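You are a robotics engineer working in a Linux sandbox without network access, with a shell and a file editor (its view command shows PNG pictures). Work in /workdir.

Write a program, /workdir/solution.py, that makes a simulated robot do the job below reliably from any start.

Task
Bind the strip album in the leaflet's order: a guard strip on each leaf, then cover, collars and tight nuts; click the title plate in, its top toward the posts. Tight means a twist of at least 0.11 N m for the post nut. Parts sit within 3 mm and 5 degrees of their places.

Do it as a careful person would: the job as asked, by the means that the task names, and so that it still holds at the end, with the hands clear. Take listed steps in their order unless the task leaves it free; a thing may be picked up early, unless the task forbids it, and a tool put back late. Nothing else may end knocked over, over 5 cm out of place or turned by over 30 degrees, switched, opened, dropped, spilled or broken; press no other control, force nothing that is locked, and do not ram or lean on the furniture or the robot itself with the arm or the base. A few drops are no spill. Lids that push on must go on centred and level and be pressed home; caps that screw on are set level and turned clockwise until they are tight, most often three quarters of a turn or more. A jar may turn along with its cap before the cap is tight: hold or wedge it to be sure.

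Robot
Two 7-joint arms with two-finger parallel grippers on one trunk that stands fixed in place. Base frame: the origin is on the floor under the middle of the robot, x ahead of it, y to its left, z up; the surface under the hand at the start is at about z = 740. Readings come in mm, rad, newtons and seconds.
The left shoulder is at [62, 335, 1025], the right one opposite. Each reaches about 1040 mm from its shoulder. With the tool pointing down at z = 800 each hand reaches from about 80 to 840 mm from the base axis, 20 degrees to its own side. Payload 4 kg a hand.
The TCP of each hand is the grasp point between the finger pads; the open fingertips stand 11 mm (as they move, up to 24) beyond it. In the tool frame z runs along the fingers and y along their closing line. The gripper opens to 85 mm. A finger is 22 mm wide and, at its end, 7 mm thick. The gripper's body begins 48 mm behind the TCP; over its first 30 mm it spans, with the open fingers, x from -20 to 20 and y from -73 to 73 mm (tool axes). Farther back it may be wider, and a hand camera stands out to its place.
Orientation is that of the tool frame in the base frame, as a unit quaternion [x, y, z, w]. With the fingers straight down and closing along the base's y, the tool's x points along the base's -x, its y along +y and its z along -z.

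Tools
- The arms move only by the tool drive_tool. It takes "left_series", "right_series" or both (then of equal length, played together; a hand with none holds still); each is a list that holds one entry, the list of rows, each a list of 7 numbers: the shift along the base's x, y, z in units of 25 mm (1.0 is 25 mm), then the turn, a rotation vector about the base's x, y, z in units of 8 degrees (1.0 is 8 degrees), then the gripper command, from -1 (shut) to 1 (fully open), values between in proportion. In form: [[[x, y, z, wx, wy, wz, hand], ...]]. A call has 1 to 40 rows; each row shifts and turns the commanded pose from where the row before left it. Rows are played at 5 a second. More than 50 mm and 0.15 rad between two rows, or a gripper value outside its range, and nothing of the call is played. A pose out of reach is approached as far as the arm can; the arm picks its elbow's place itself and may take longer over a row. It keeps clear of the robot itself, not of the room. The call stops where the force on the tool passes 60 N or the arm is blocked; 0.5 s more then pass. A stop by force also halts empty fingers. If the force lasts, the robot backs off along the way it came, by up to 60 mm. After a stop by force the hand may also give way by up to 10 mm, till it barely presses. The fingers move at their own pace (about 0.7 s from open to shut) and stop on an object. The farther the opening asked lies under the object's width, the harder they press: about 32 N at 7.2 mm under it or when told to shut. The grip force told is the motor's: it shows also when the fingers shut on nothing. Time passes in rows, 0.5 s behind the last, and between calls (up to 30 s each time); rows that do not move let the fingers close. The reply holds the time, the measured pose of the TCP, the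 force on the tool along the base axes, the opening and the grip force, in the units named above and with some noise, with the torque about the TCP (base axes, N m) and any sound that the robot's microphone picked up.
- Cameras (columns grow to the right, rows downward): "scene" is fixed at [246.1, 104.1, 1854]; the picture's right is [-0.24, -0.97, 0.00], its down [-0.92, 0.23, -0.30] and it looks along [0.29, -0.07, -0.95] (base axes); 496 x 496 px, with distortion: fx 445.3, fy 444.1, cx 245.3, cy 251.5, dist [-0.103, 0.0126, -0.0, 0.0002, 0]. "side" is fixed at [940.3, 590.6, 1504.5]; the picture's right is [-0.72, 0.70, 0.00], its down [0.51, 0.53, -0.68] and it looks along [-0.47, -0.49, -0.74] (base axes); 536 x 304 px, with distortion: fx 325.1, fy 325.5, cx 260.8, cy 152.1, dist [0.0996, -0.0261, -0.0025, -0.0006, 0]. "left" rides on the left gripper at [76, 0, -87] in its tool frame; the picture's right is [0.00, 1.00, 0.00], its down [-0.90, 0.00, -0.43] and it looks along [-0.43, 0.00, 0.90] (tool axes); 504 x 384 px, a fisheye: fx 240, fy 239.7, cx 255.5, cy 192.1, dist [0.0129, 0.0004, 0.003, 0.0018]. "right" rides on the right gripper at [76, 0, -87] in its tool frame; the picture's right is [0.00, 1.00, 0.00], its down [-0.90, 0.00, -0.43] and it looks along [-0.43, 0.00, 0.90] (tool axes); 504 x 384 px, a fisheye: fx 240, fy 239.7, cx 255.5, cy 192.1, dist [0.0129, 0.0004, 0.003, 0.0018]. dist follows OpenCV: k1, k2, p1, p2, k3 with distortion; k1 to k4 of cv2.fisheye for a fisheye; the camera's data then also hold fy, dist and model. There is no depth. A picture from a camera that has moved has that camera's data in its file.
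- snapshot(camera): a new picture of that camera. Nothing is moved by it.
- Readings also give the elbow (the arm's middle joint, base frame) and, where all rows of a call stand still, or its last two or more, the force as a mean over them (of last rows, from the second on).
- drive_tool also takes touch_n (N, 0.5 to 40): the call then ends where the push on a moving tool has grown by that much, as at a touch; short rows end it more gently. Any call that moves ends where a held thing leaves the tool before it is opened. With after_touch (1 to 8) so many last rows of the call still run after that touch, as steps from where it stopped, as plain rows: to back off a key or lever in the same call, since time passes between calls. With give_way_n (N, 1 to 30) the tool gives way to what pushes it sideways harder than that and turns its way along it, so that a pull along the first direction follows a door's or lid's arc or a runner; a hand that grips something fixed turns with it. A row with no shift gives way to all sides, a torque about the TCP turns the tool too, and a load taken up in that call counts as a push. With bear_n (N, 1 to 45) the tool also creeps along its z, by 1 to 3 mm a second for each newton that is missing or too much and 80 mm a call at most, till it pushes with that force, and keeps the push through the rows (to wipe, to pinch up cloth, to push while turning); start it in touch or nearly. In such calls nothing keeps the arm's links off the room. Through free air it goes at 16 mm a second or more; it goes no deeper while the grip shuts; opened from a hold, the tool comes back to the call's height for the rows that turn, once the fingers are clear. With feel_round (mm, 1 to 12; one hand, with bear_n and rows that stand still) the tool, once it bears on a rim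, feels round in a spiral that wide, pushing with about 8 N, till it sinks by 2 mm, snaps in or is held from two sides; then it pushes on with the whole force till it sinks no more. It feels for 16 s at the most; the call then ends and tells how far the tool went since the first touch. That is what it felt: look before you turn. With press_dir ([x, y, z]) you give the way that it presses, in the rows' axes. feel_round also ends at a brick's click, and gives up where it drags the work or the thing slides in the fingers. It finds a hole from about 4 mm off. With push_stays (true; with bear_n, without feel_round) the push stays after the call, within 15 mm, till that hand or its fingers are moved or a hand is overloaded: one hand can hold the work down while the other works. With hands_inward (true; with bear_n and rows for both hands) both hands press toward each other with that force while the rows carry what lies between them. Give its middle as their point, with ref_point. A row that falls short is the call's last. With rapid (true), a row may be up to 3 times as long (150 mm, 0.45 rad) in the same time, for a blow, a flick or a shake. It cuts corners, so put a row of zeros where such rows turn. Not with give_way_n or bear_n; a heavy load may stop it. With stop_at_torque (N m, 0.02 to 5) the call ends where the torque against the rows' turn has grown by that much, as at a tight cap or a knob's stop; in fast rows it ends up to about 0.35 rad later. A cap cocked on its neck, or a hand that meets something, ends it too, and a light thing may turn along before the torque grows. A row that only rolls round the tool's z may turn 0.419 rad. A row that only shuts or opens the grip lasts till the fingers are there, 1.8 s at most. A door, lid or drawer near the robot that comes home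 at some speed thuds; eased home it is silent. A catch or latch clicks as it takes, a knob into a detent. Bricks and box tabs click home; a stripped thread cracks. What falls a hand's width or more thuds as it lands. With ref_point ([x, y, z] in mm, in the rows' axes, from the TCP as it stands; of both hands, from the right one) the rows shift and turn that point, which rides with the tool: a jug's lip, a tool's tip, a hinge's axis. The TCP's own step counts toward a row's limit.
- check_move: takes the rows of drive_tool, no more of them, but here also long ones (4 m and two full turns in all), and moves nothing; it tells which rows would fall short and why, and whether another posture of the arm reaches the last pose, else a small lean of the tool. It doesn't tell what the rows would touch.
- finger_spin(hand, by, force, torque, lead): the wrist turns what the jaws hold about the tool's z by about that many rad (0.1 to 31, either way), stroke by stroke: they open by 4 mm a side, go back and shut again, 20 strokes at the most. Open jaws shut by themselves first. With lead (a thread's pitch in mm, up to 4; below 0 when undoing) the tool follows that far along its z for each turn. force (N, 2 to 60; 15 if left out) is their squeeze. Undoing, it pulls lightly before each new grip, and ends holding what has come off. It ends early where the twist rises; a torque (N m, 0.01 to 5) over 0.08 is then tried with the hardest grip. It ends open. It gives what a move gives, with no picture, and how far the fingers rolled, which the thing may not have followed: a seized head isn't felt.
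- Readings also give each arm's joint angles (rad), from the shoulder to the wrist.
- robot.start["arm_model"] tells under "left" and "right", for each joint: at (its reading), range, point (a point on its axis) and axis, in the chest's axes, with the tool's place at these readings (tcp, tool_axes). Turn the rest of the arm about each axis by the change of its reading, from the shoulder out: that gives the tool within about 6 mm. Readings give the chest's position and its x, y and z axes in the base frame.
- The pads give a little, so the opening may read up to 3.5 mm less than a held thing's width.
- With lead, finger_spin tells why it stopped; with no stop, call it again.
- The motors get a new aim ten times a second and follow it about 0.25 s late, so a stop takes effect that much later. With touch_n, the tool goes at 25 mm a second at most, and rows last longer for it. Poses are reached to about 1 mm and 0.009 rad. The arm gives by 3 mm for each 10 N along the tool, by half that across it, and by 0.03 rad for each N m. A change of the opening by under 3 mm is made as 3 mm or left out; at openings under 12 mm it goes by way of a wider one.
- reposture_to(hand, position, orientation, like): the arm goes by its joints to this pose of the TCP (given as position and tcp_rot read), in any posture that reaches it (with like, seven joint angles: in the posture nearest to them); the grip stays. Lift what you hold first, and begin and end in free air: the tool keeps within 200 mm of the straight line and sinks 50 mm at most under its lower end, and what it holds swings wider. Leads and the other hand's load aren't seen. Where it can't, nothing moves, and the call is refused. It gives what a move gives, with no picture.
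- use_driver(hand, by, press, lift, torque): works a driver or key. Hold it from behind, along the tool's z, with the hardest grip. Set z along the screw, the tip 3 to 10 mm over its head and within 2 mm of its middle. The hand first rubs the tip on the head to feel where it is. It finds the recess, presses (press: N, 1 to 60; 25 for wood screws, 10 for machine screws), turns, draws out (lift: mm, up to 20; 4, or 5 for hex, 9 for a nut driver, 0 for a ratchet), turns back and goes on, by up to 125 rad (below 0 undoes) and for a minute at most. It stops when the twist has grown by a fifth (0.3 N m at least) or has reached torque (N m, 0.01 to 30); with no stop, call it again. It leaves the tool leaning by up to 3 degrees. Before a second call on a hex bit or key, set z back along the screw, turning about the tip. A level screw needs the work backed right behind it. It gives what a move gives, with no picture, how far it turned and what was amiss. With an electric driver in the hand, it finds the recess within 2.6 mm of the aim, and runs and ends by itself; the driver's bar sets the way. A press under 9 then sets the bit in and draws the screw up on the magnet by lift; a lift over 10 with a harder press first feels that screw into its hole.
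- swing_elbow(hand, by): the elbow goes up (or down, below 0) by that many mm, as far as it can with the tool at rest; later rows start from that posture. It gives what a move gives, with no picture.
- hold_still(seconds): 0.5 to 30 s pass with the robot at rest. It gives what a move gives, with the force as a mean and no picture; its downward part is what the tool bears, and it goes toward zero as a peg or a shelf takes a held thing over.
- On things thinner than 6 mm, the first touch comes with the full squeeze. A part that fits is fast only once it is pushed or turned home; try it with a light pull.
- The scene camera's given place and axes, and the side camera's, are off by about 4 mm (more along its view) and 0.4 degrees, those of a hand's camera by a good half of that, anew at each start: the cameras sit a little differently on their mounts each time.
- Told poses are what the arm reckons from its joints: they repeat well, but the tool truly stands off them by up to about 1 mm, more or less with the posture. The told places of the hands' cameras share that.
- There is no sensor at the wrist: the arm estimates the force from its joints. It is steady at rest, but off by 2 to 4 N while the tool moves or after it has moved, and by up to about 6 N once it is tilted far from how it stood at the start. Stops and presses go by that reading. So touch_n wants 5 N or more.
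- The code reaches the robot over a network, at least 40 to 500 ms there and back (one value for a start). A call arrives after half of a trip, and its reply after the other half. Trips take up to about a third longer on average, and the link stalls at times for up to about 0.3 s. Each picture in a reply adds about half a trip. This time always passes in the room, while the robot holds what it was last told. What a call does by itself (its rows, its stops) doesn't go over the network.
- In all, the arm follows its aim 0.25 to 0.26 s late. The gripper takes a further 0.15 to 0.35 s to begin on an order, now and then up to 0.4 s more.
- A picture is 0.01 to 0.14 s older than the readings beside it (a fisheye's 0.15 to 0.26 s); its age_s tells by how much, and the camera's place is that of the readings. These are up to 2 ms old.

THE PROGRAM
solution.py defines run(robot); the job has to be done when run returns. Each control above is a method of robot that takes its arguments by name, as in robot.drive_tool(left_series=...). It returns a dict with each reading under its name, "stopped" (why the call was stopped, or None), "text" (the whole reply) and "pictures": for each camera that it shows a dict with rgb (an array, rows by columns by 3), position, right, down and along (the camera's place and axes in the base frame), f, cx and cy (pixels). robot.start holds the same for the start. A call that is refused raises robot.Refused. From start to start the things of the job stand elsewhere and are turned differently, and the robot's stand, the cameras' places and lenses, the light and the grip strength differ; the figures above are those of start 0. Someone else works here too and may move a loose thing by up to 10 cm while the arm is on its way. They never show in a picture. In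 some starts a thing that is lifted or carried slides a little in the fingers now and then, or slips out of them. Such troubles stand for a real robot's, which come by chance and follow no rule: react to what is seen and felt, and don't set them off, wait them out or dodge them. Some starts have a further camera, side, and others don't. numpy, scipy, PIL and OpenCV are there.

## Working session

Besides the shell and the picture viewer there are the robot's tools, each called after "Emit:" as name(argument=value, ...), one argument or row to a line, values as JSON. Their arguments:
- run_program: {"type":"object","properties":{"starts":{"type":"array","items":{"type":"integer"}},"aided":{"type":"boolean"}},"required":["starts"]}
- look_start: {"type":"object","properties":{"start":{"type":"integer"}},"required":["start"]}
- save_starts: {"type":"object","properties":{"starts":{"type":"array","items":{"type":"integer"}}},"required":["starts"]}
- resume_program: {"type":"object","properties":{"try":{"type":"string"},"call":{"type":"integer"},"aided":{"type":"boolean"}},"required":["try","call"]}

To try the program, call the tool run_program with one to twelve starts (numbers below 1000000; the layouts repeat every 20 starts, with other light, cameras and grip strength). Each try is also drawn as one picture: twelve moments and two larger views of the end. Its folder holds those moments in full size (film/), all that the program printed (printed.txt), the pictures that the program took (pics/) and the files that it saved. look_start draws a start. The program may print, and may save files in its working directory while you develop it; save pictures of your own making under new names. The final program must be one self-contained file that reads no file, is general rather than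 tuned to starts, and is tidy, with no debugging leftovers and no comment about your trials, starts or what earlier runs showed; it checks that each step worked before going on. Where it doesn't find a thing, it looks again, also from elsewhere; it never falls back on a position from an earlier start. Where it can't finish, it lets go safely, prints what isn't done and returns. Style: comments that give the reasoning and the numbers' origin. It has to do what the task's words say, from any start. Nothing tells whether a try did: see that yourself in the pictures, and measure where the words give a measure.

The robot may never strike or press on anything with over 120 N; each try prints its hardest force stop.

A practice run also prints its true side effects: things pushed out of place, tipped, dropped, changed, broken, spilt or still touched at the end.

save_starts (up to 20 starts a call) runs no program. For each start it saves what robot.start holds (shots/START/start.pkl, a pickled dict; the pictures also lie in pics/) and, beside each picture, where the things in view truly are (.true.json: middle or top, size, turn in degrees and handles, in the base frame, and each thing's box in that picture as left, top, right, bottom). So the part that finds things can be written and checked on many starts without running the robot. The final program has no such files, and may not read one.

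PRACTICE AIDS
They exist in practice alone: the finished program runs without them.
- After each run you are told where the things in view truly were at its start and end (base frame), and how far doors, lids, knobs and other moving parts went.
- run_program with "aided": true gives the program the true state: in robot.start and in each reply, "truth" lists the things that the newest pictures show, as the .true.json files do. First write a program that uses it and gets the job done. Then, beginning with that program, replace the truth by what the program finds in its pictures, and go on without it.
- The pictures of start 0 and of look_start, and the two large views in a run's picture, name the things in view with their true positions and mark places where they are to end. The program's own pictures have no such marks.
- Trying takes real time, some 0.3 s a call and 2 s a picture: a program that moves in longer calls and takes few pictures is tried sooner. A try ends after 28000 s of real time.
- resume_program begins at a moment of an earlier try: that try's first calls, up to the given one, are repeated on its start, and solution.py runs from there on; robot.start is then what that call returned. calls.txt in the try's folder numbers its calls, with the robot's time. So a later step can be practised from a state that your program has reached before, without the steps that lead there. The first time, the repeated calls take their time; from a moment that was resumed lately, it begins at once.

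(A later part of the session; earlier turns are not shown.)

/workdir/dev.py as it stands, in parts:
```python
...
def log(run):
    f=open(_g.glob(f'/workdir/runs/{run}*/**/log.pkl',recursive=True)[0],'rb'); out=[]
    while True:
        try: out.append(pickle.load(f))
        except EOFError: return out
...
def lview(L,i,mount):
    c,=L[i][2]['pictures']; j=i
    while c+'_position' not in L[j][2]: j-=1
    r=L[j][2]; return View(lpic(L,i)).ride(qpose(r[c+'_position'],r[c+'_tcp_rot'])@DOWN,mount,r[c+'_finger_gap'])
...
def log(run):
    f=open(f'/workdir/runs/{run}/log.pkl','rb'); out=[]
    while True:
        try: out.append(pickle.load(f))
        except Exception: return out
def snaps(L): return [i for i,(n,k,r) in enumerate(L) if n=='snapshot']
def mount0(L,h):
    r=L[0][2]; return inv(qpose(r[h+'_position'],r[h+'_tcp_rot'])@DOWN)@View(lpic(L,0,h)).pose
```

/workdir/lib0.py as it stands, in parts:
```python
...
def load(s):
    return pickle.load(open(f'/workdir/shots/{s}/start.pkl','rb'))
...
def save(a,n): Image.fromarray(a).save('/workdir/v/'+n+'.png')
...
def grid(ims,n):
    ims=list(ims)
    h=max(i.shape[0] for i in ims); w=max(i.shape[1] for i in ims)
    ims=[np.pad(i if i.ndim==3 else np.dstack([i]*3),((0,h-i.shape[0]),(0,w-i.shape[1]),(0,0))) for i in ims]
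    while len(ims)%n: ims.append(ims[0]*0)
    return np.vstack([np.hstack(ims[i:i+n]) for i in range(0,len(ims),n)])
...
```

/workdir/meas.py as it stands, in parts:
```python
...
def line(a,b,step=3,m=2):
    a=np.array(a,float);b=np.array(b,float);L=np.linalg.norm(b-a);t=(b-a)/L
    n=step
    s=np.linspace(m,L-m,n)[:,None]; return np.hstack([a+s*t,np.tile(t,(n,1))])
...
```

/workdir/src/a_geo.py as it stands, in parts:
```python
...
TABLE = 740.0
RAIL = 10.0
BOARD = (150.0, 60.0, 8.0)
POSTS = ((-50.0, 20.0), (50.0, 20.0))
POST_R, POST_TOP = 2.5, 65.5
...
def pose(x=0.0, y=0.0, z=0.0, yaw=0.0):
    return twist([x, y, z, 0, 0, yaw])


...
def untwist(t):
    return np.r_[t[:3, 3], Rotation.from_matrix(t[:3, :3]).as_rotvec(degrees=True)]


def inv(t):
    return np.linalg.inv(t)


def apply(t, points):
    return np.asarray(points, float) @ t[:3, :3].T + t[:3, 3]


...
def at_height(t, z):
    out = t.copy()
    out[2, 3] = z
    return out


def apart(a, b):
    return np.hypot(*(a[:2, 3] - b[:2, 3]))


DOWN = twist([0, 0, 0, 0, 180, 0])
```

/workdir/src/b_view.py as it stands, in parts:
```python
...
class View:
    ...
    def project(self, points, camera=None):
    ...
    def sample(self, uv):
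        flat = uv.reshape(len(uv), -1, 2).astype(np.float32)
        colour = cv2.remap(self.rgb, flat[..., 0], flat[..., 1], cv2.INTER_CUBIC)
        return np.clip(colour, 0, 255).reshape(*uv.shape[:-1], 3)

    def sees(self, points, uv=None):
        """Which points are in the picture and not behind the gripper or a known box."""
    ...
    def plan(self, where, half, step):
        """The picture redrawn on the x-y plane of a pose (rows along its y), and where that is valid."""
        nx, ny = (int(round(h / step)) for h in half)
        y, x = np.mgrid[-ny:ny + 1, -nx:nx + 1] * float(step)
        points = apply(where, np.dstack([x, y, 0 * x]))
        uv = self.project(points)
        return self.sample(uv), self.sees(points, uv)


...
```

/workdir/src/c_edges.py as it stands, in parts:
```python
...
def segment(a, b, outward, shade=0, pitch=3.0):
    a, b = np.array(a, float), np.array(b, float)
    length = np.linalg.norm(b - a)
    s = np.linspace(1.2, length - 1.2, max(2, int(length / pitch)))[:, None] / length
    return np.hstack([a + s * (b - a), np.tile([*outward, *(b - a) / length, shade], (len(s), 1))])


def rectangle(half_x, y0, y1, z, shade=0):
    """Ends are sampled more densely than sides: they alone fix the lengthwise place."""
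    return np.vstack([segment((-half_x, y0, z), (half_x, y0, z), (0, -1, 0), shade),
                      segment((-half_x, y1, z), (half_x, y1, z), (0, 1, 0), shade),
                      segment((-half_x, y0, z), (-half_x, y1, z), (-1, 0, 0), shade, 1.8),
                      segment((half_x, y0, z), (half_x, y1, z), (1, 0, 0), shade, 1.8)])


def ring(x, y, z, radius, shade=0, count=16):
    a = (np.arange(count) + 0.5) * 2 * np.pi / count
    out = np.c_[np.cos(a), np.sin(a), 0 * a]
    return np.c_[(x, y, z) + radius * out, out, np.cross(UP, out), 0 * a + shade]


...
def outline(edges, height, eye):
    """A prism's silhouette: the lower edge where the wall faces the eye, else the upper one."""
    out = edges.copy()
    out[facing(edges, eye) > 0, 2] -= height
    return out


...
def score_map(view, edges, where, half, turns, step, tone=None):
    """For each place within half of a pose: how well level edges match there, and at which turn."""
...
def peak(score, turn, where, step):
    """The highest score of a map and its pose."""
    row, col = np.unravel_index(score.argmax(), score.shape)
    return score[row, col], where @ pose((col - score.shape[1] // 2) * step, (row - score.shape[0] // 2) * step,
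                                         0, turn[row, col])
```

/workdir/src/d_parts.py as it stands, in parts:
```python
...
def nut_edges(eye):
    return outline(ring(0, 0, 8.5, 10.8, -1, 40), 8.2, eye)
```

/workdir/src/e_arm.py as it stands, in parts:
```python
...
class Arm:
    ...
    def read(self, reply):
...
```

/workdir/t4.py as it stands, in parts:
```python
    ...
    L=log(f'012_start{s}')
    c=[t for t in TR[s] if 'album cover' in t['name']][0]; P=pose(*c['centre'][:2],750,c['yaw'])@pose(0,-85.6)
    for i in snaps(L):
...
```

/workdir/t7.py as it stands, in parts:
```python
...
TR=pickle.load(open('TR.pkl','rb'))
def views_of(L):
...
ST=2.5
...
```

View /workdir/v/a.png

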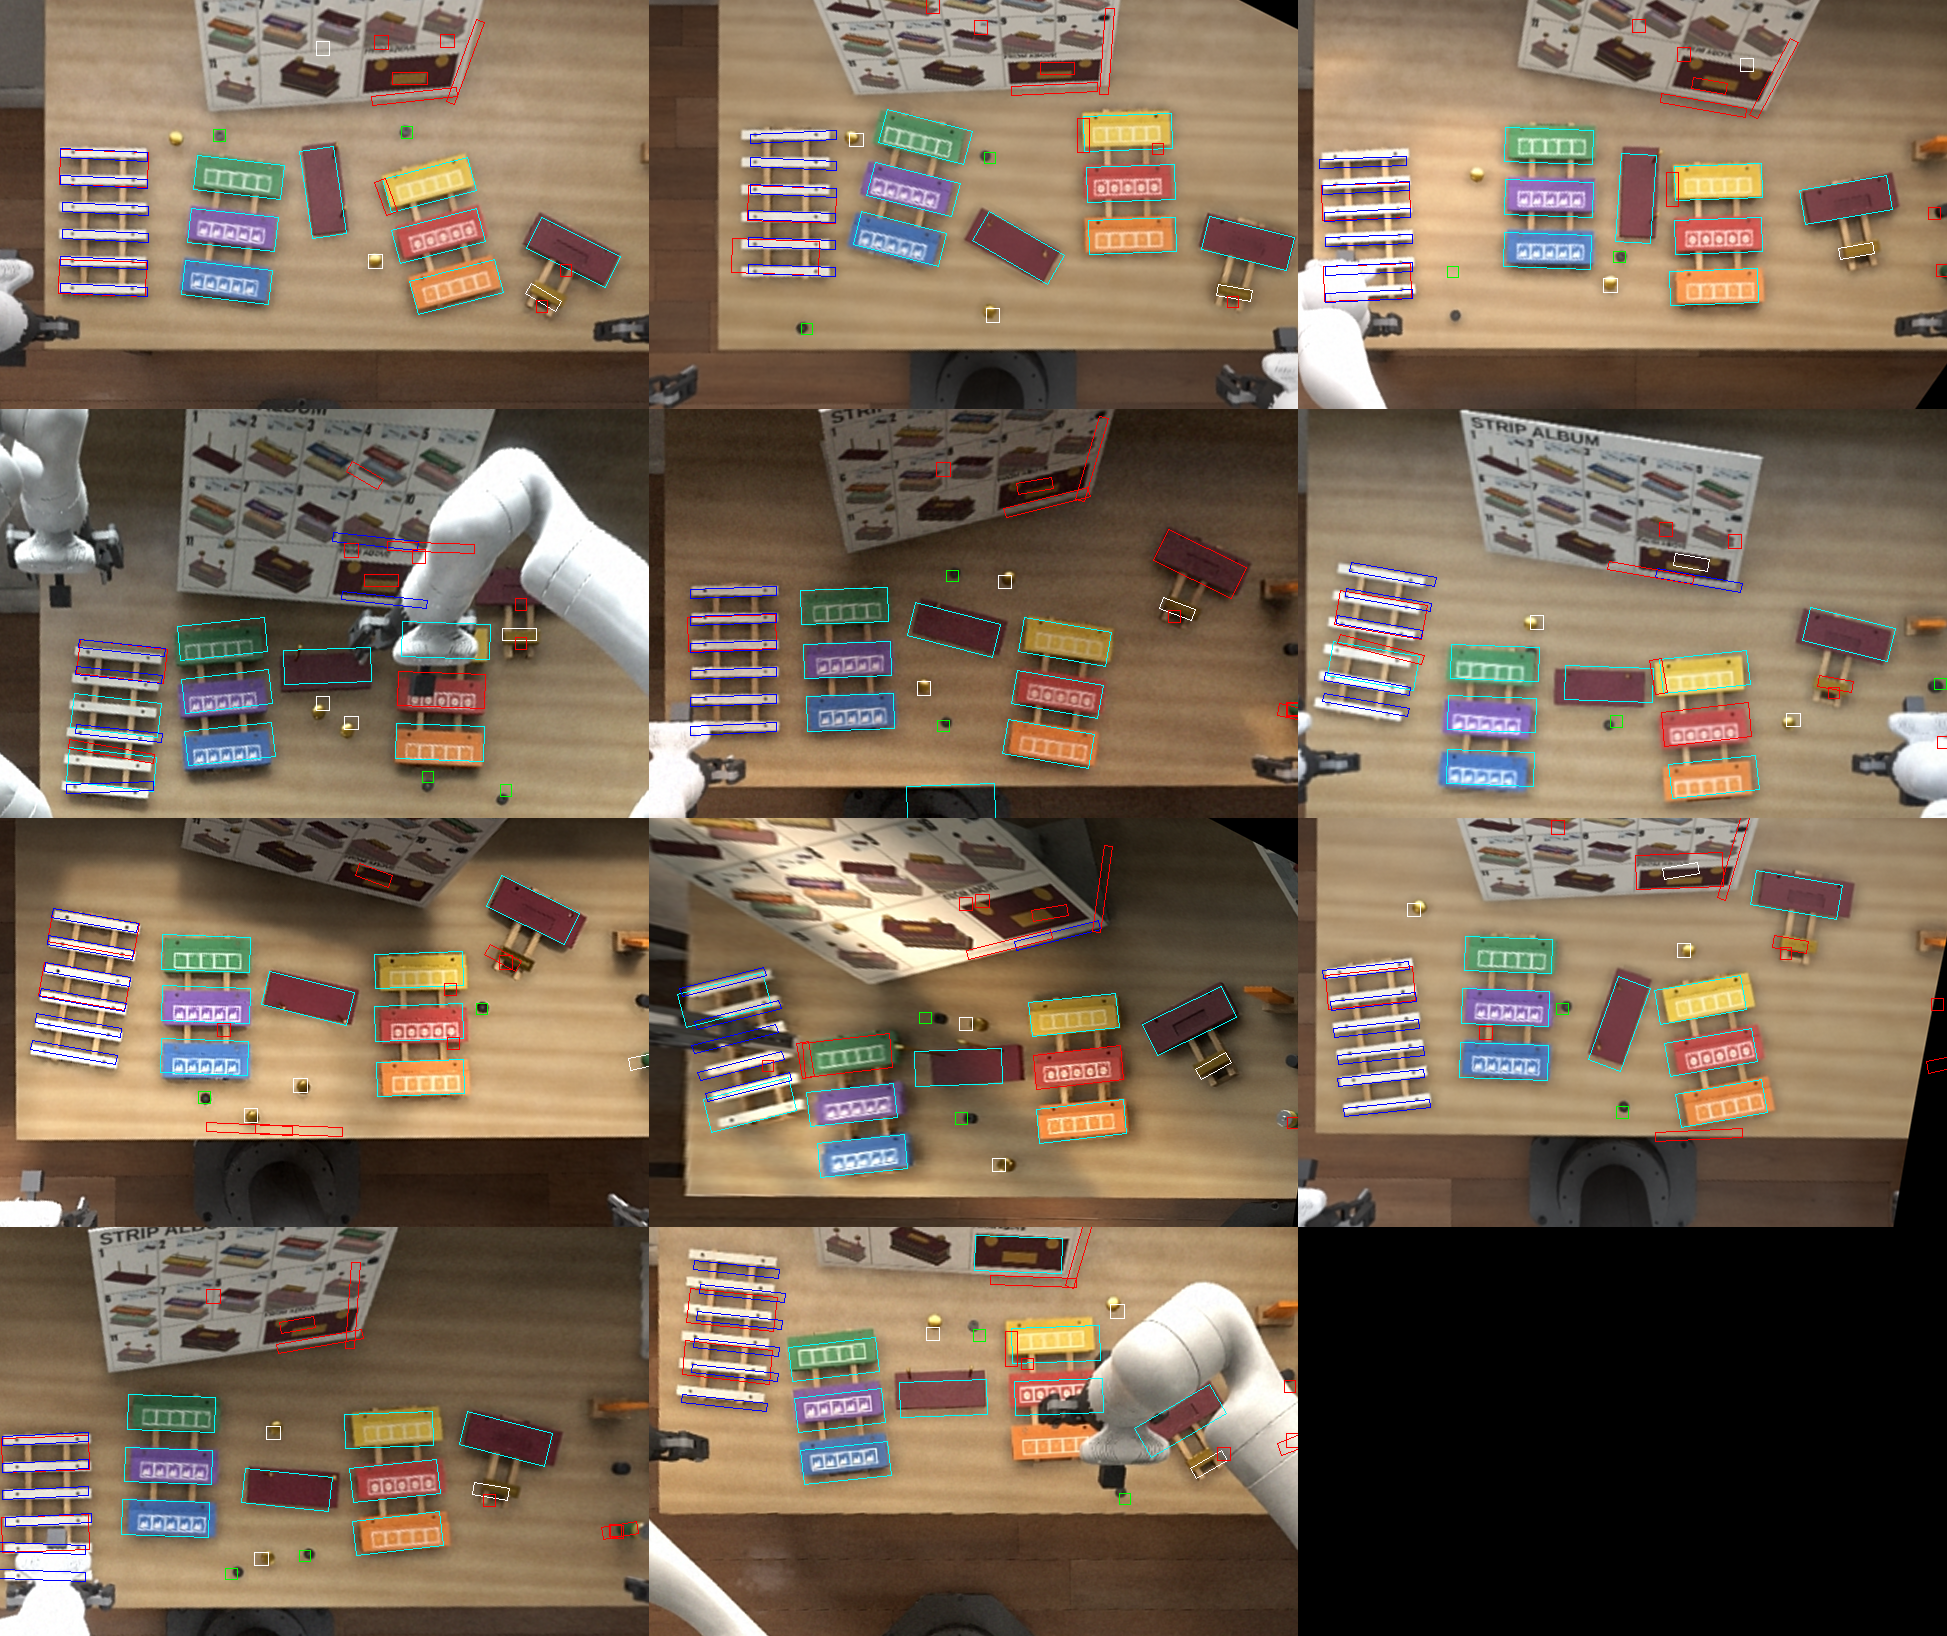

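```bash
cd /workdir && cat > t9.py <<'EOF'
from t7 import *
# nut places read from the plan pictures (col,row in a 649x409 tile at 1.667 mm)
N={0:[(176,138),(375,261)],1:[(207,139),(343,315)],2:[(180,174),(313,285)],3:[(322,294),(351,313)],4:[(356,172),(275,278)],5:[(239,213),(496,310)],6:[(301,267),(251,297)],7:[(317,205),(349,346)],8:[(116,91),(386,131)],9:[(273,205),(261,331)],15:[(284,106),(468,84)]}
NUT={s:[(900-r*ST/1.5,540-c*ST/1.5) for c,r in v] for s,v in N.items()}
pickle.dump(NUT,open('NUT.pkl','wb'))
rows=[]
for s in NUT:
    L=log(f'012_start{s}'); V=views_of(L)
    A=[lview(L,i,mount0(L,L[i][1]['camera'])) for i in snaps(L) if L[i][1]['camera'] in('left','right')]
    row=[]
    for p in NUT[s]+[t['centre'][:2] for t in TR[s] if 'collar' in t['name']][:2]:
        P=pose(*p,745); d=lambda v:np.linalg.norm(v.pose[:3,3]-P[:3,3])+1e4*(not v.sees(apply(P,[(a,b,0) for a in(-15,15) for b in(-15,15)])).all())
        vs=[[v for v in V if v.hand is None][-1]]+sorted([v for v in V if v.hand is not None],key=d)[:1]+sorted(A,key=d)[:2]
        row+=[v.plan(P,(24,24),.4)[0].astype(np.uint8) for v in vs]
    rows.append(np.hstack(row))
save(np.vstack(rows),'a')
EOF
python t9.py
```

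```text
(no output)
```

View /workdir/v/a.png

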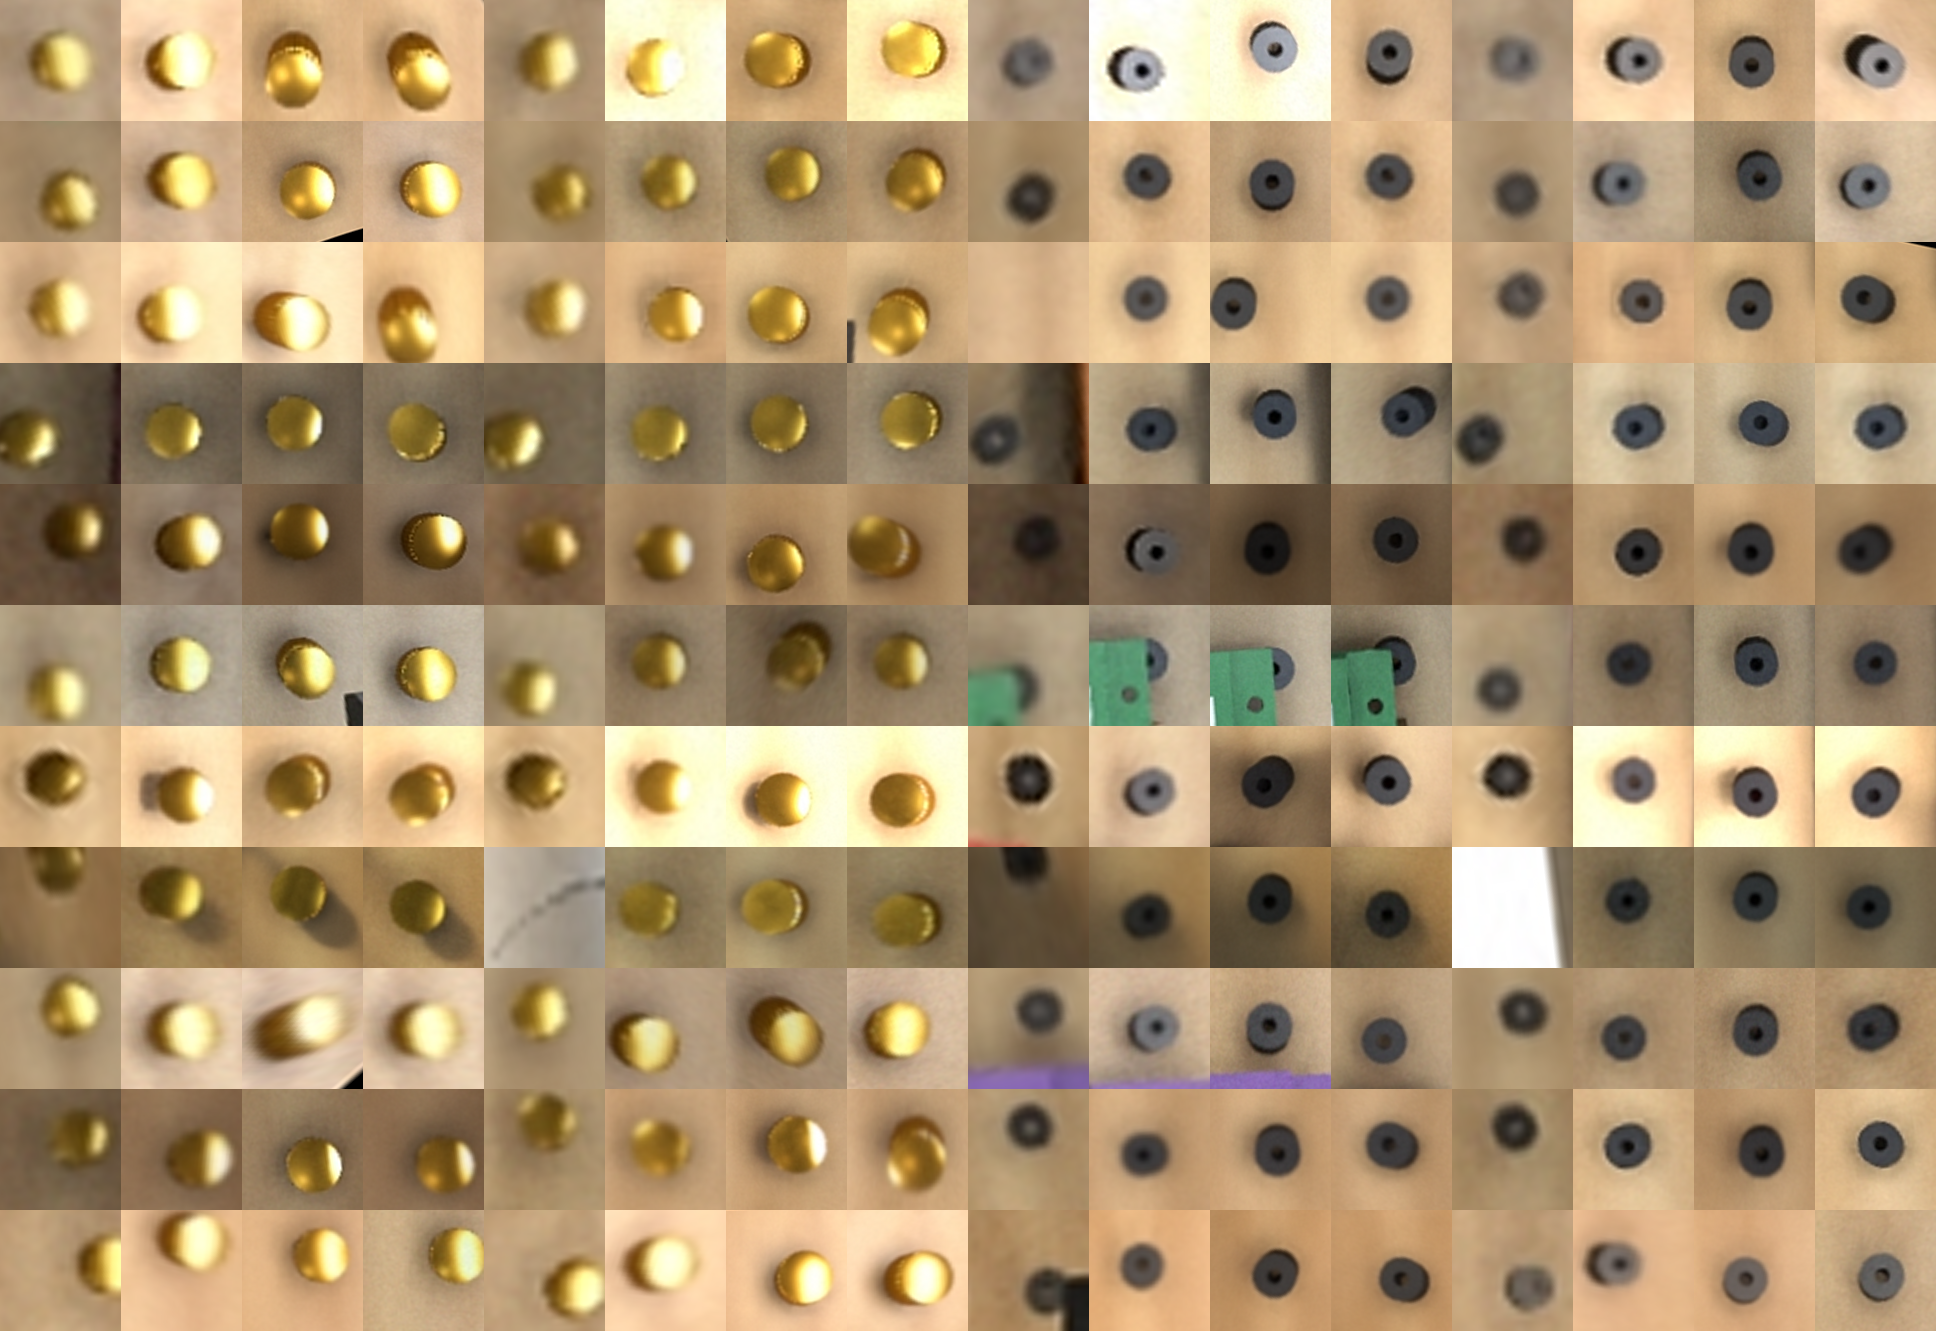

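```bash
cd /workdir && cat > t10.py <<'EOF'
from t7 import *
ims=[]
def paper(r,g,b): return 400*b/(r+20)-150
e=segment((0,-212,1),(0,212,1),(-1,0,0))
for s in (0,1,2,3,4,5,6,7,8,9,12,15):
    L=log(f'012_start{s}'); V=views_of(L)
    sv=[v for v in V if v.hand is None][-1 if s!=7 else 0]
    im=sv.plan(pose(560,0,740),(440,540),2)[0].astype(np.uint8).copy(); line=str(s)
    hand=np.array([v.hand is not None for v in V])
    for tone,col in ((None,(255,0,0)),(white,(0,255,0)),(paper,(0,255,255))):
        M=[score_map(v,e,pose(720,0,740),(200,200),np.arange(-40,41,1.),4,tone) for v in V]
        S=np.array([m[0] for m in M]); T=np.array([m[1] for m in M])
        W=[cv2.dilate(a,np.ones((3,3))) for a in S[hand]]+[cv2.dilate(S[~hand].max(0),np.ones((11,11)))]
        S[~hand]*=.8
        tot=(np.sort(W,0)[-2]*2+S.max(0))/3; turn=np.take_along_axis(T,S.argmax(0)[None],0)[0]
        sc,P=peak(tot,turn,pose(720,0,740),4)
        u=((apply(P,[(0,-212,0),(0,212,0)])[:,:2]-(120,-540))/2).round().astype(int)
        cv2.line(im,tuple(u[0].tolist()),tuple(u[1].tolist()),col,1); line+=' %.2f %s'%(sc,untwist(P)[[0,1,5]].round())
    print(line); ims.append(im.transpose(1,0,2)[::-1,::-1][:260])
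save(grid(ims,3),'a')
EOF
time python t10.py
```

```text
0 0.78 [732.  40.   3.] 0.78 [732.  -8.   3.] 0.81 [732. -12.   4.]
1 0.74 [752. -76.   2.] 0.73 [748. -24.   2.] 0.76 [748. -44.   2.]
2 0.74 [768.  32. -10.] 0.76 [760. -12. -10.] 0.78 [756. -20. -10.]
3 0.86 [596.  24.  -4.] 0.91 [596.  20.  -4.] 0.92 [596.  28.  -4.]
4 0.91 [712.   4.  14.] 0.88 [712.  28.  14.] 0.95 [712.   0.  14.]
5 0.80 [636.   0.  -9.] 0.83 [636.   4.  -9.] 0.94 [636.   8.  -9.]
6 0.78 [796.  -8. -14.] 0.77 [796.  -8. -14.] 0.81 [796.  -4. -14.]
7 0.92 [672. -20.  14.] 0.95 [672. -20.  14.] 0.97 [672. -20.  14.]
8 0.76 [776.  80.   2.] 0.79 [768.  16.   3.] 0.88 [768.  -4.   3.]
9 0.95 [692. 132.   8.] 0.95 [692. 132.   8.] 0.97 [688. 148.   8.]
12 0.74 [836.  96.   0.] 0.75 [832.  68.   0.] 0.79 [832.  80.   0.]
15 0.73 [816.  20.  -3.] 0.78 [816.  20.  -3.] 0.83 [812.  12.  -3.]
real	1m24.477s
user	1m24.245s
sys	0m0.238s
```

View /workdir/v/a.png

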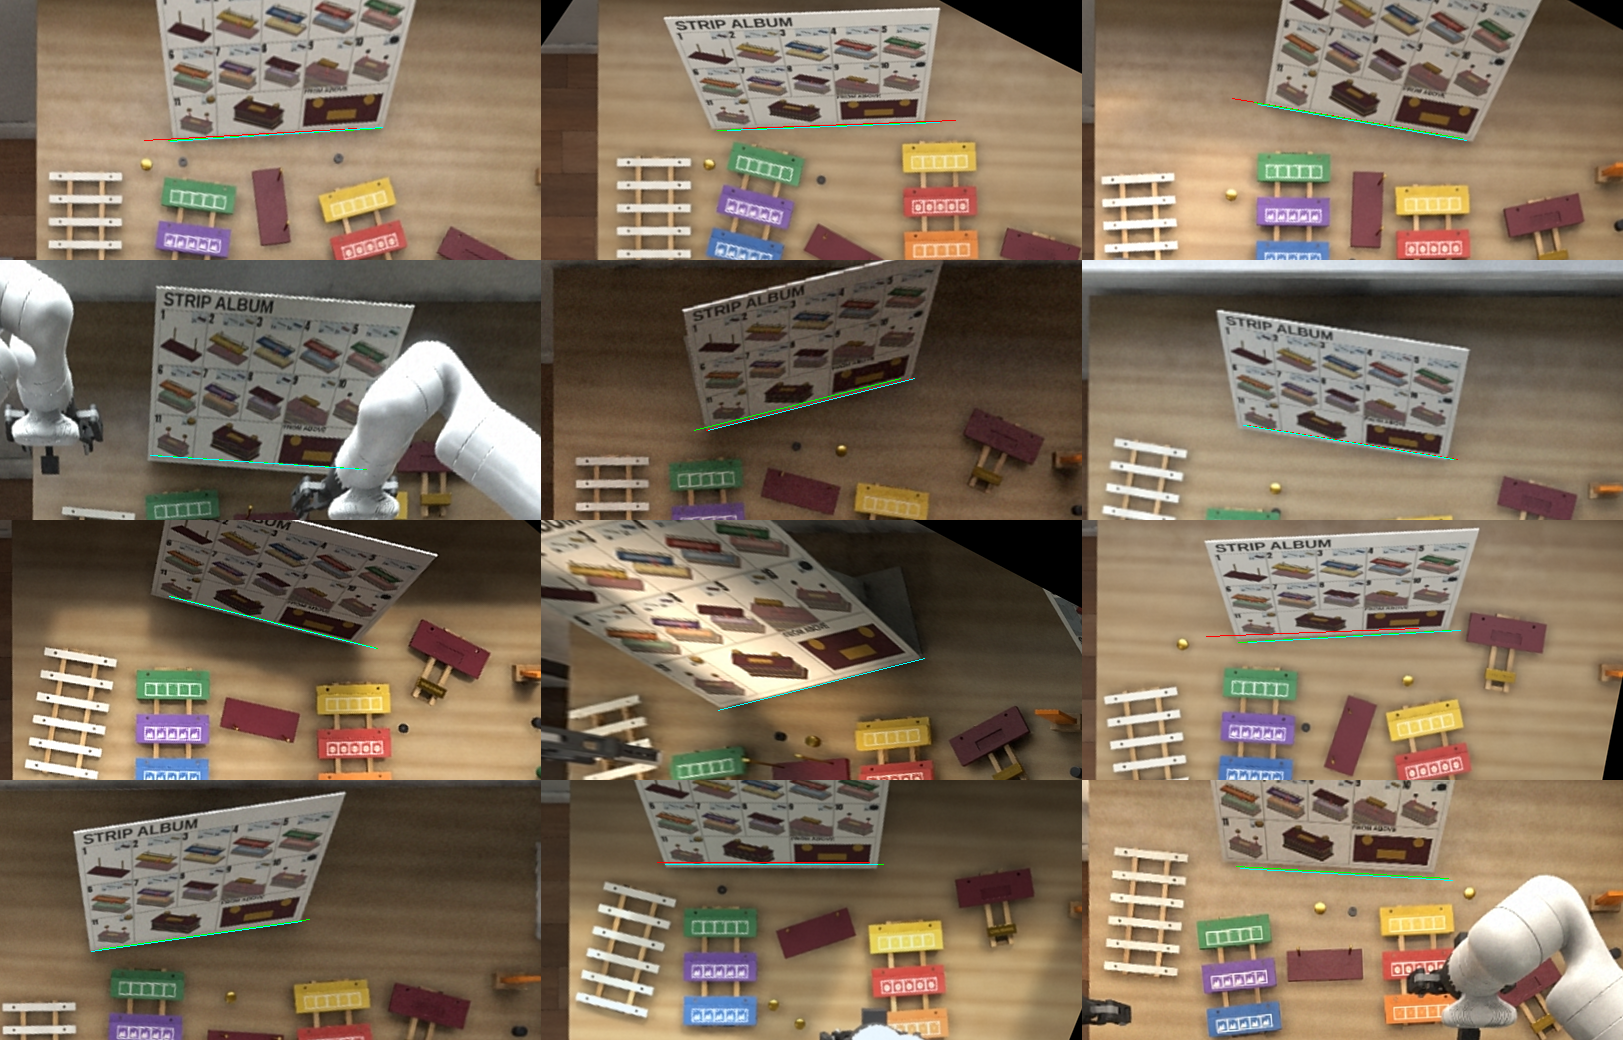

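```bash
cd /workdir && python - <<'EOF'
p='src/b_view.py'; s=open(p).read()
s+='''

def paper(red, green, blue):
    """Paper in shade is no brighter than the wood, but it is less warm."""
    return 400 * blue / (red + 20) - 150
'''
open(p,'w').write(s)
p='src/d_parts.py'; s=open(p).read()
s=s.replace("return outline(ring(0, 0, 8.5, 10.8, -1, 40), 8.2, eye)","return outline(ring(0, 0, 8, 10.5, -1, 40), 7.8, eye)")
s+='''

class Kind:
    """A kind of part: its size, its edge model, the tone in which it stands out from afar,
    and the height of what it is laid out on."""

    def __init__(self, name, size, edges, tone=None, base=RAIL):
        self.name, self.size, self.edges, self.tone, self.base = name, size, edges, tone, base
        self.length, self.width, self.height = size
        self.round = self.length == self.width
        if self.round:
            self.contour, self.turns = ring(0, 0, 0.6 * self.height, self.width / 2 + 0.4, 0, 32), [0]
        else:
            self.contour = rectangle(self.length / 2, -self.width / 2, self.width / 2, self.height - 1)
            self.turns = np.arange(0, 180, round(580 / self.length))


BOARD = Kind("back board", (150, 60, 8), board_edges, base=0)
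LEAF = Kind("leaf", (144, 56, 6), leaf_edges)
STRIP = Kind("guard strip", (144, 15, 4), strip_edges, white)
COVER = Kind("cover", (150, 58, 7), cover_edges)
PLATE = Kind("title plate", (58, 20, 9), plate_edges, brass)
COLLAR = Kind("collar", (18, 18, 6), collar_edges, black, 0)
NUT = Kind("nut", (21, 21, 11), nut_edges, brass, 0)
'''
open(p,'w').write(s)
p='src/a_geo.py'; s=open(p).read()
s=s.replace("BOARD = (150.0, 60.0, 8.0)\n","")
open(p,'w').write(s)
EOF
cat > src/d_sight.py <<'EOF'


# ---------------------------------------------------------------- finding things from afar

def outside(points, where, size):
    """The level distance of points from a box's footprint; negative inside it."""
    over = np.abs(apply(inv(where), points)[..., :2]) - np.array(size[:2]) / 2
    return np.linalg.norm(np.maximum(over, 0), axis=-1) + np.minimum(over.max(-1), 0)


def sight(views, contour, turns, tone, where, half, most, taken=(), step=2.5):
    """The places outside the taken boxes where at least two views show a contour, the best first.
    Each comes with its score and with the pose that each view gives it. The fixed camera may be
    30 mm off, and all its pictures count as one view."""
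    half = np.round(np.array(half) / step) * step
    scores, turned = (np.array(a) for a in zip(*(score_map(v, contour, where, half, turns, step, tone) for v in views)))
    fixed = np.array([v.hand is None for v in views])
    slack = np.where(fixed, 30.0, 5.0)
    near = np.array([cv2.dilate(s, np.ones((2 * int(d / step) + 1,) * 2)) for s, d in zip(scores, slack)])
    second = np.sort([*near[~fixed], near[fixed].max(0, initial=0)], 0)[-2]
    trusted = scores * np.where(fixed, 0.7, 1.0)[:, None, None]
    total = (second + trusted.max(0)) / 2
    turn = np.take_along_axis(turned, trusted.argmax(0)[None], 0)[0]
    points = plane(where, half, step)
    for box in taken:
        total[outside(points, *box) < 4] = 0
    finds = []
    for _ in range(most):
        score, found = peak(total, turn, where, step)
        off = outside(points, found, (0, 0))
        seen = [(v, *peak(s * (off <= d), t, where, step)) for v, s, t, d in zip(views, scores, turned, slack)]
        finds.append((score, found, [(v, p) for v, s, p in seen if s > 0.75 * score]))
        size = 2 * np.abs(contour[:, :2]).max(0)
        total[outside(points, found, size) < size.min() / 2 - 2] = 0
    return finds


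def colour_of(sightings):
    """A slab's colour at its plain ends, as logarithms of its ratio to the table's wood, which
    takes out the camera's cast. Washed-out views hardly count: they show orange as yellow."""
    spots = [(x, y, 5) for x in (-64, -61, 61, 64) for y in (-18, -9, 0, 6)]
    colours, weights = [], []
    for view, where in sightings:
        colour = np.median(view.sample(view.project(apply(where, spots))), 0)
        around, valid = view.plan(at_height(where, TABLE), (250, 120), 5)
        red, green, blue = np.moveaxis(around, 2, 0)
        valid &= (blue <= green) & (green <= red + 5) & (green > 0.65 * red) & (blue > 0.45 * green)
        colours.append(np.log((colour + 8) / (np.median(around[valid], 0) + 8)))
        weights.append(1.0 if colour.max() < 245 else 0.02)
    return np.average(colours, 0, weights)
EOF
python - <<'EOF'
p='/workdir/src/b_view.py'; s=open(p).read()
s=s.replace('''        nx, ny = (int(round(h / step)) for h in half)
        y, x = np.mgrid[-ny:ny + 1, -nx:nx + 1] * float(step)
        points = apply(where, np.dstack([x, y, 0 * x]))
''','''        points = plane(where, half, step)
''')
open(p,'w').write(s)
p='/workdir/src/a_geo.py'; s=open(p).read()
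s=s.replace('''DOWN = twist''','''def plane(where, half, step):
    """A grid of points on the x-y plane of a pose, with its rows along y."""
    nx, ny = (int(round(h / step)) for h in half)
    y, x = np.mgrid[-ny:ny + 1, -nx:nx + 1] * float(step)
    return apply(where, np.dstack([x, y, 0 * x]))


DOWN = twist''')
open(p,'w').write(s)
EOF
cat > t8.py <<'EOF'
from t7 import *
ims=[]; COL={}
NUTS=pickle.load(open('NUT.pkl','rb'))
for s in (0,1,2,3,4,5,6,7,8,9,15):
    L=log(f'012_start{s}'); V=views_of(L); t0=time.time()
    sc,F,_=sight(V,segment((0,-212,1),(0,212,1),(-1,0,0)),np.arange(-36,37,1.5),paper,pose(720,0,740),(220,240),1,step=4)[0]
    taken=[(F@pose(145),(300,430,250))]
    line=str(s)
    def go(k,n,extra=2):
        global line
        f=sight(V,k.contour,k.turns,k.tone,pose(570,0,740+k.base),(330,510),n+extra,taken)
        line+=f' | {k.name} '
        for sc,P,see in f:
            near=[t['name'] for t in TR[s]+[{'name':'nut','centre':p} for p in NUTS[s]] if np.hypot(*(P[:2,3]-t['centre'][:2]))<(20 if t['name']=='nut' else 9)]
            c=[t for t in TR[s] if 'album cover' in t['name']][0]
            if apart(P,pose(*c['centre'][:2],750,c['yaw'])@pose(0,-84))<9: near=['plate']
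            nm=near[0].replace('album ','').replace('post ','') if near else '??'
            line+=f'{nm[:2]}{int(sc*100)} '
            if k.width>50: COL.setdefault(nm,[]).append(colour_of(see))
        return [(P,k.size) for _,P,_ in f[:n]]
    taken+=go(STRIP,6,1); a=go(LEAF,8); go(COVER,8,1); taken+=a; taken+=go(PLATE,1); go(COLLAR,2); go(NUT,2)
    print(line,round(time.time()-t0))
for k,c in COL.items():
    c=np.array(c); f=np.c_[c[:,0]-c[:,1],c[:,2]-c[:,1],c.mean(1)]; print(k,len(c),f.mean(0).round(2),f.min(0).round(2),f.max(0).round(2))
EOF
python t8.py
```

```text
0 | guard strip gu89 gu89 gu89 gu89 gu88 gu87 ??70  | leaf bl83 gr78 ba77 pu76 co72 re70 ye69 or63 ??55 ??53  | cover ba81 co80 bl77 gr68 pu66 ye63 ??60 ??60 re57  | title plate pl89 ??65 ??59  | collar co93 co88 ??81 ??76  | nut nu78 nu68 ??68 ??66  18
1 | guard strip gu91 gu91 gu91 gu90 gu90 gu89 ??69  | leaf bl81 ??76 ye74 co74 or73 gr73 pu68 re68 ??55 ??54  | cover ??79 co77 bl74 gr65 or64 ye64 ??63 pu61 ??60  | title plate pl89 ??60 ??59  | collar co95 co93 ??74 ??72  | nut nu93 nu86 ??70 ??65  19
2 | guard strip gu93 gu93 gu93 ??75 ??75 ??72 ??71  | leaf bl79 ba72 ye71 co71 or68 re66 ??60 ??57 ??55 ??44  | cover ba77 bl77 ye72 co71 or68 ??66 ??63 re63 ??59  | title plate pl91 ??88 ??76  | collar co95 co95 ??74 ??74  | nut ??89 ??87 nu85 ??80  19
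3 | guard strip gu94 gu94 gu94 gu94 gu94 gu94 ??73  | leaf bl83 or78 pu77 ye76 gr67 re66 ba63 ??60 ??58 ??57  | cover bl78 pu69 or67 ba66 ye64 ??62 ??62 ??61 co60  | title plate pl92 ??57 ??55  | collar co94 co92 ??80 ??67  | nut nu95 nu95 ??68 ??67  18
4 | guard strip gu90 gu90 gu90 gu90 gu88 gu88 ??74  | leaf bl81 ye77 or74 pu73 ba72 gr69 re68 co61 ??59 ??55  | cover ??79 bl79 ye69 pu69 or67 gr66 co65 ??64 ??62  | title plate pl87 ??59 ??58  | collar co95 co87 ??79 ??76  | nut nu88 nu83 ??67 ??64  20
5 | guard strip ??94 gu94 gu94 gu94 gu93 gu93 ??71  | leaf ba81 bl79 ye78 or76 pu73 co72 gr67 re66 ??61 ??59  | cover ??82 co72 bl72 or67 ??67 ??65 ??64 ye63 ??61  | title plate pl90 ??74 ??64  | collar co93 ??82 ??74 ??66  | nut nu93 nu87 ??73 ??71  19
6 | guard strip gu95 gu95 gu94 gu91 gu90 gu90 ??67  | leaf bl79 ba79 co73 gr73 ye72 pu71 re70 or66 ??58 ??54  | cover co83 ??80 bl74 pu67 gr66 ye66 ??62 ??60 re59  | title plate ??69 ??60 ??59  | collar co95 co94 ??83 nu81  | nut nu89 nu89 ??70 ??69  19
7 | guard strip gu95 gu94 gu94 gu94 gu94 gu92 ??74  | leaf ye82 or78 bl77 pu74 ??71 re68 gr65 co63 ??63 ??62  | cover ??72 co72 ye71 bl71 or69 ??67 pu66 ??65 ??60  | title plate pl88 ??75 ??67  | collar co92 co91 ??78 ??74  | nut nu95 nu93 ??80 ??72  19
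8 | guard strip gu92 gu92 gu92 gu92 gu92 gu90 gu72  | leaf bl81 or78 ??75 ye74 gr73 pu72 re70 co64 ??55 ??55  | cover ??79 bl76 co74 or68 gr67 ??63 ye63 pu63 re59  | title plate pl71 ??55 ??54  | collar co94 co91 ??75 ??70  | nut nu82 nu79 ??69 ??68  19
9 | guard strip gu91 gu91 gu91 gu90 gu90 gu90 ??75  | leaf bl82 ba77 ye77 or75 pu74 co72 re67 gr66 ??58 ??57  | cover ba83 bl81 co77 pu73 or71 ??68 ??68 ??66 ye65  | title plate pl89 ??64 ??61  | collar co95 co95 ??79 ??77  | nut nu94 nu88 ??77 ??77  17
15 | guard strip ??93 gu92 gu92 ??92 gu90 gu90 ??70  | leaf bl81 ba79 gr77 co71 pu69 ??65 ye62 ??56 ??55 ??54  | cover ??81 ??72 co71 ??63 ??60 ??59 ??52 ??52 ye51  | title plate pl88 ??73 ??68  | collar co95 co92 ??72 ??70  | nut nu72 nu71 ??66 ??62  17
blue leaf 21 [-0.51  0.64 -0.12] [-0.56  0.58 -0.16] [-0.44  0.69  0.08]
green leaf 15 [-0.6  -0.11 -0.23] [-0.67 -0.14 -0.3 ] [-0.57 -0.04 -0.1 ]
back board 12 [ 0.38  0.32 -0.47] [ 0.28  0.26 -0.63] [ 0.57  0.42 -0.4 ]
purple leaf 18 [ 0.1   0.75 -0.03] [ 0.08  0.65 -0.09] [0.13 0.83 0.05]
cover 21 [ 0.36  0.32 -0.4 ] [ 0.21  0.25 -0.5 ] [ 0.5   0.39 -0.17]
red leaf 14 [ 0.62  0.2  -0.24] [ 0.59  0.17 -0.35] [ 0.68  0.24 -0.09]
yellow leaf 22 [ 0.01 -0.57  0.07] [-0.01 -0.66 -0.02] [ 0.03 -0.5   0.22]
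orange leaf 18 [ 0.29 -0.31 -0.02] [ 0.21 -0.35 -0.12] [ 0.34 -0.23  0.12]
?? 68 [ 0.07  0.08 -0.13] [-0.6  -0.27 -1.14] [0.59 0.77 0.33]
```

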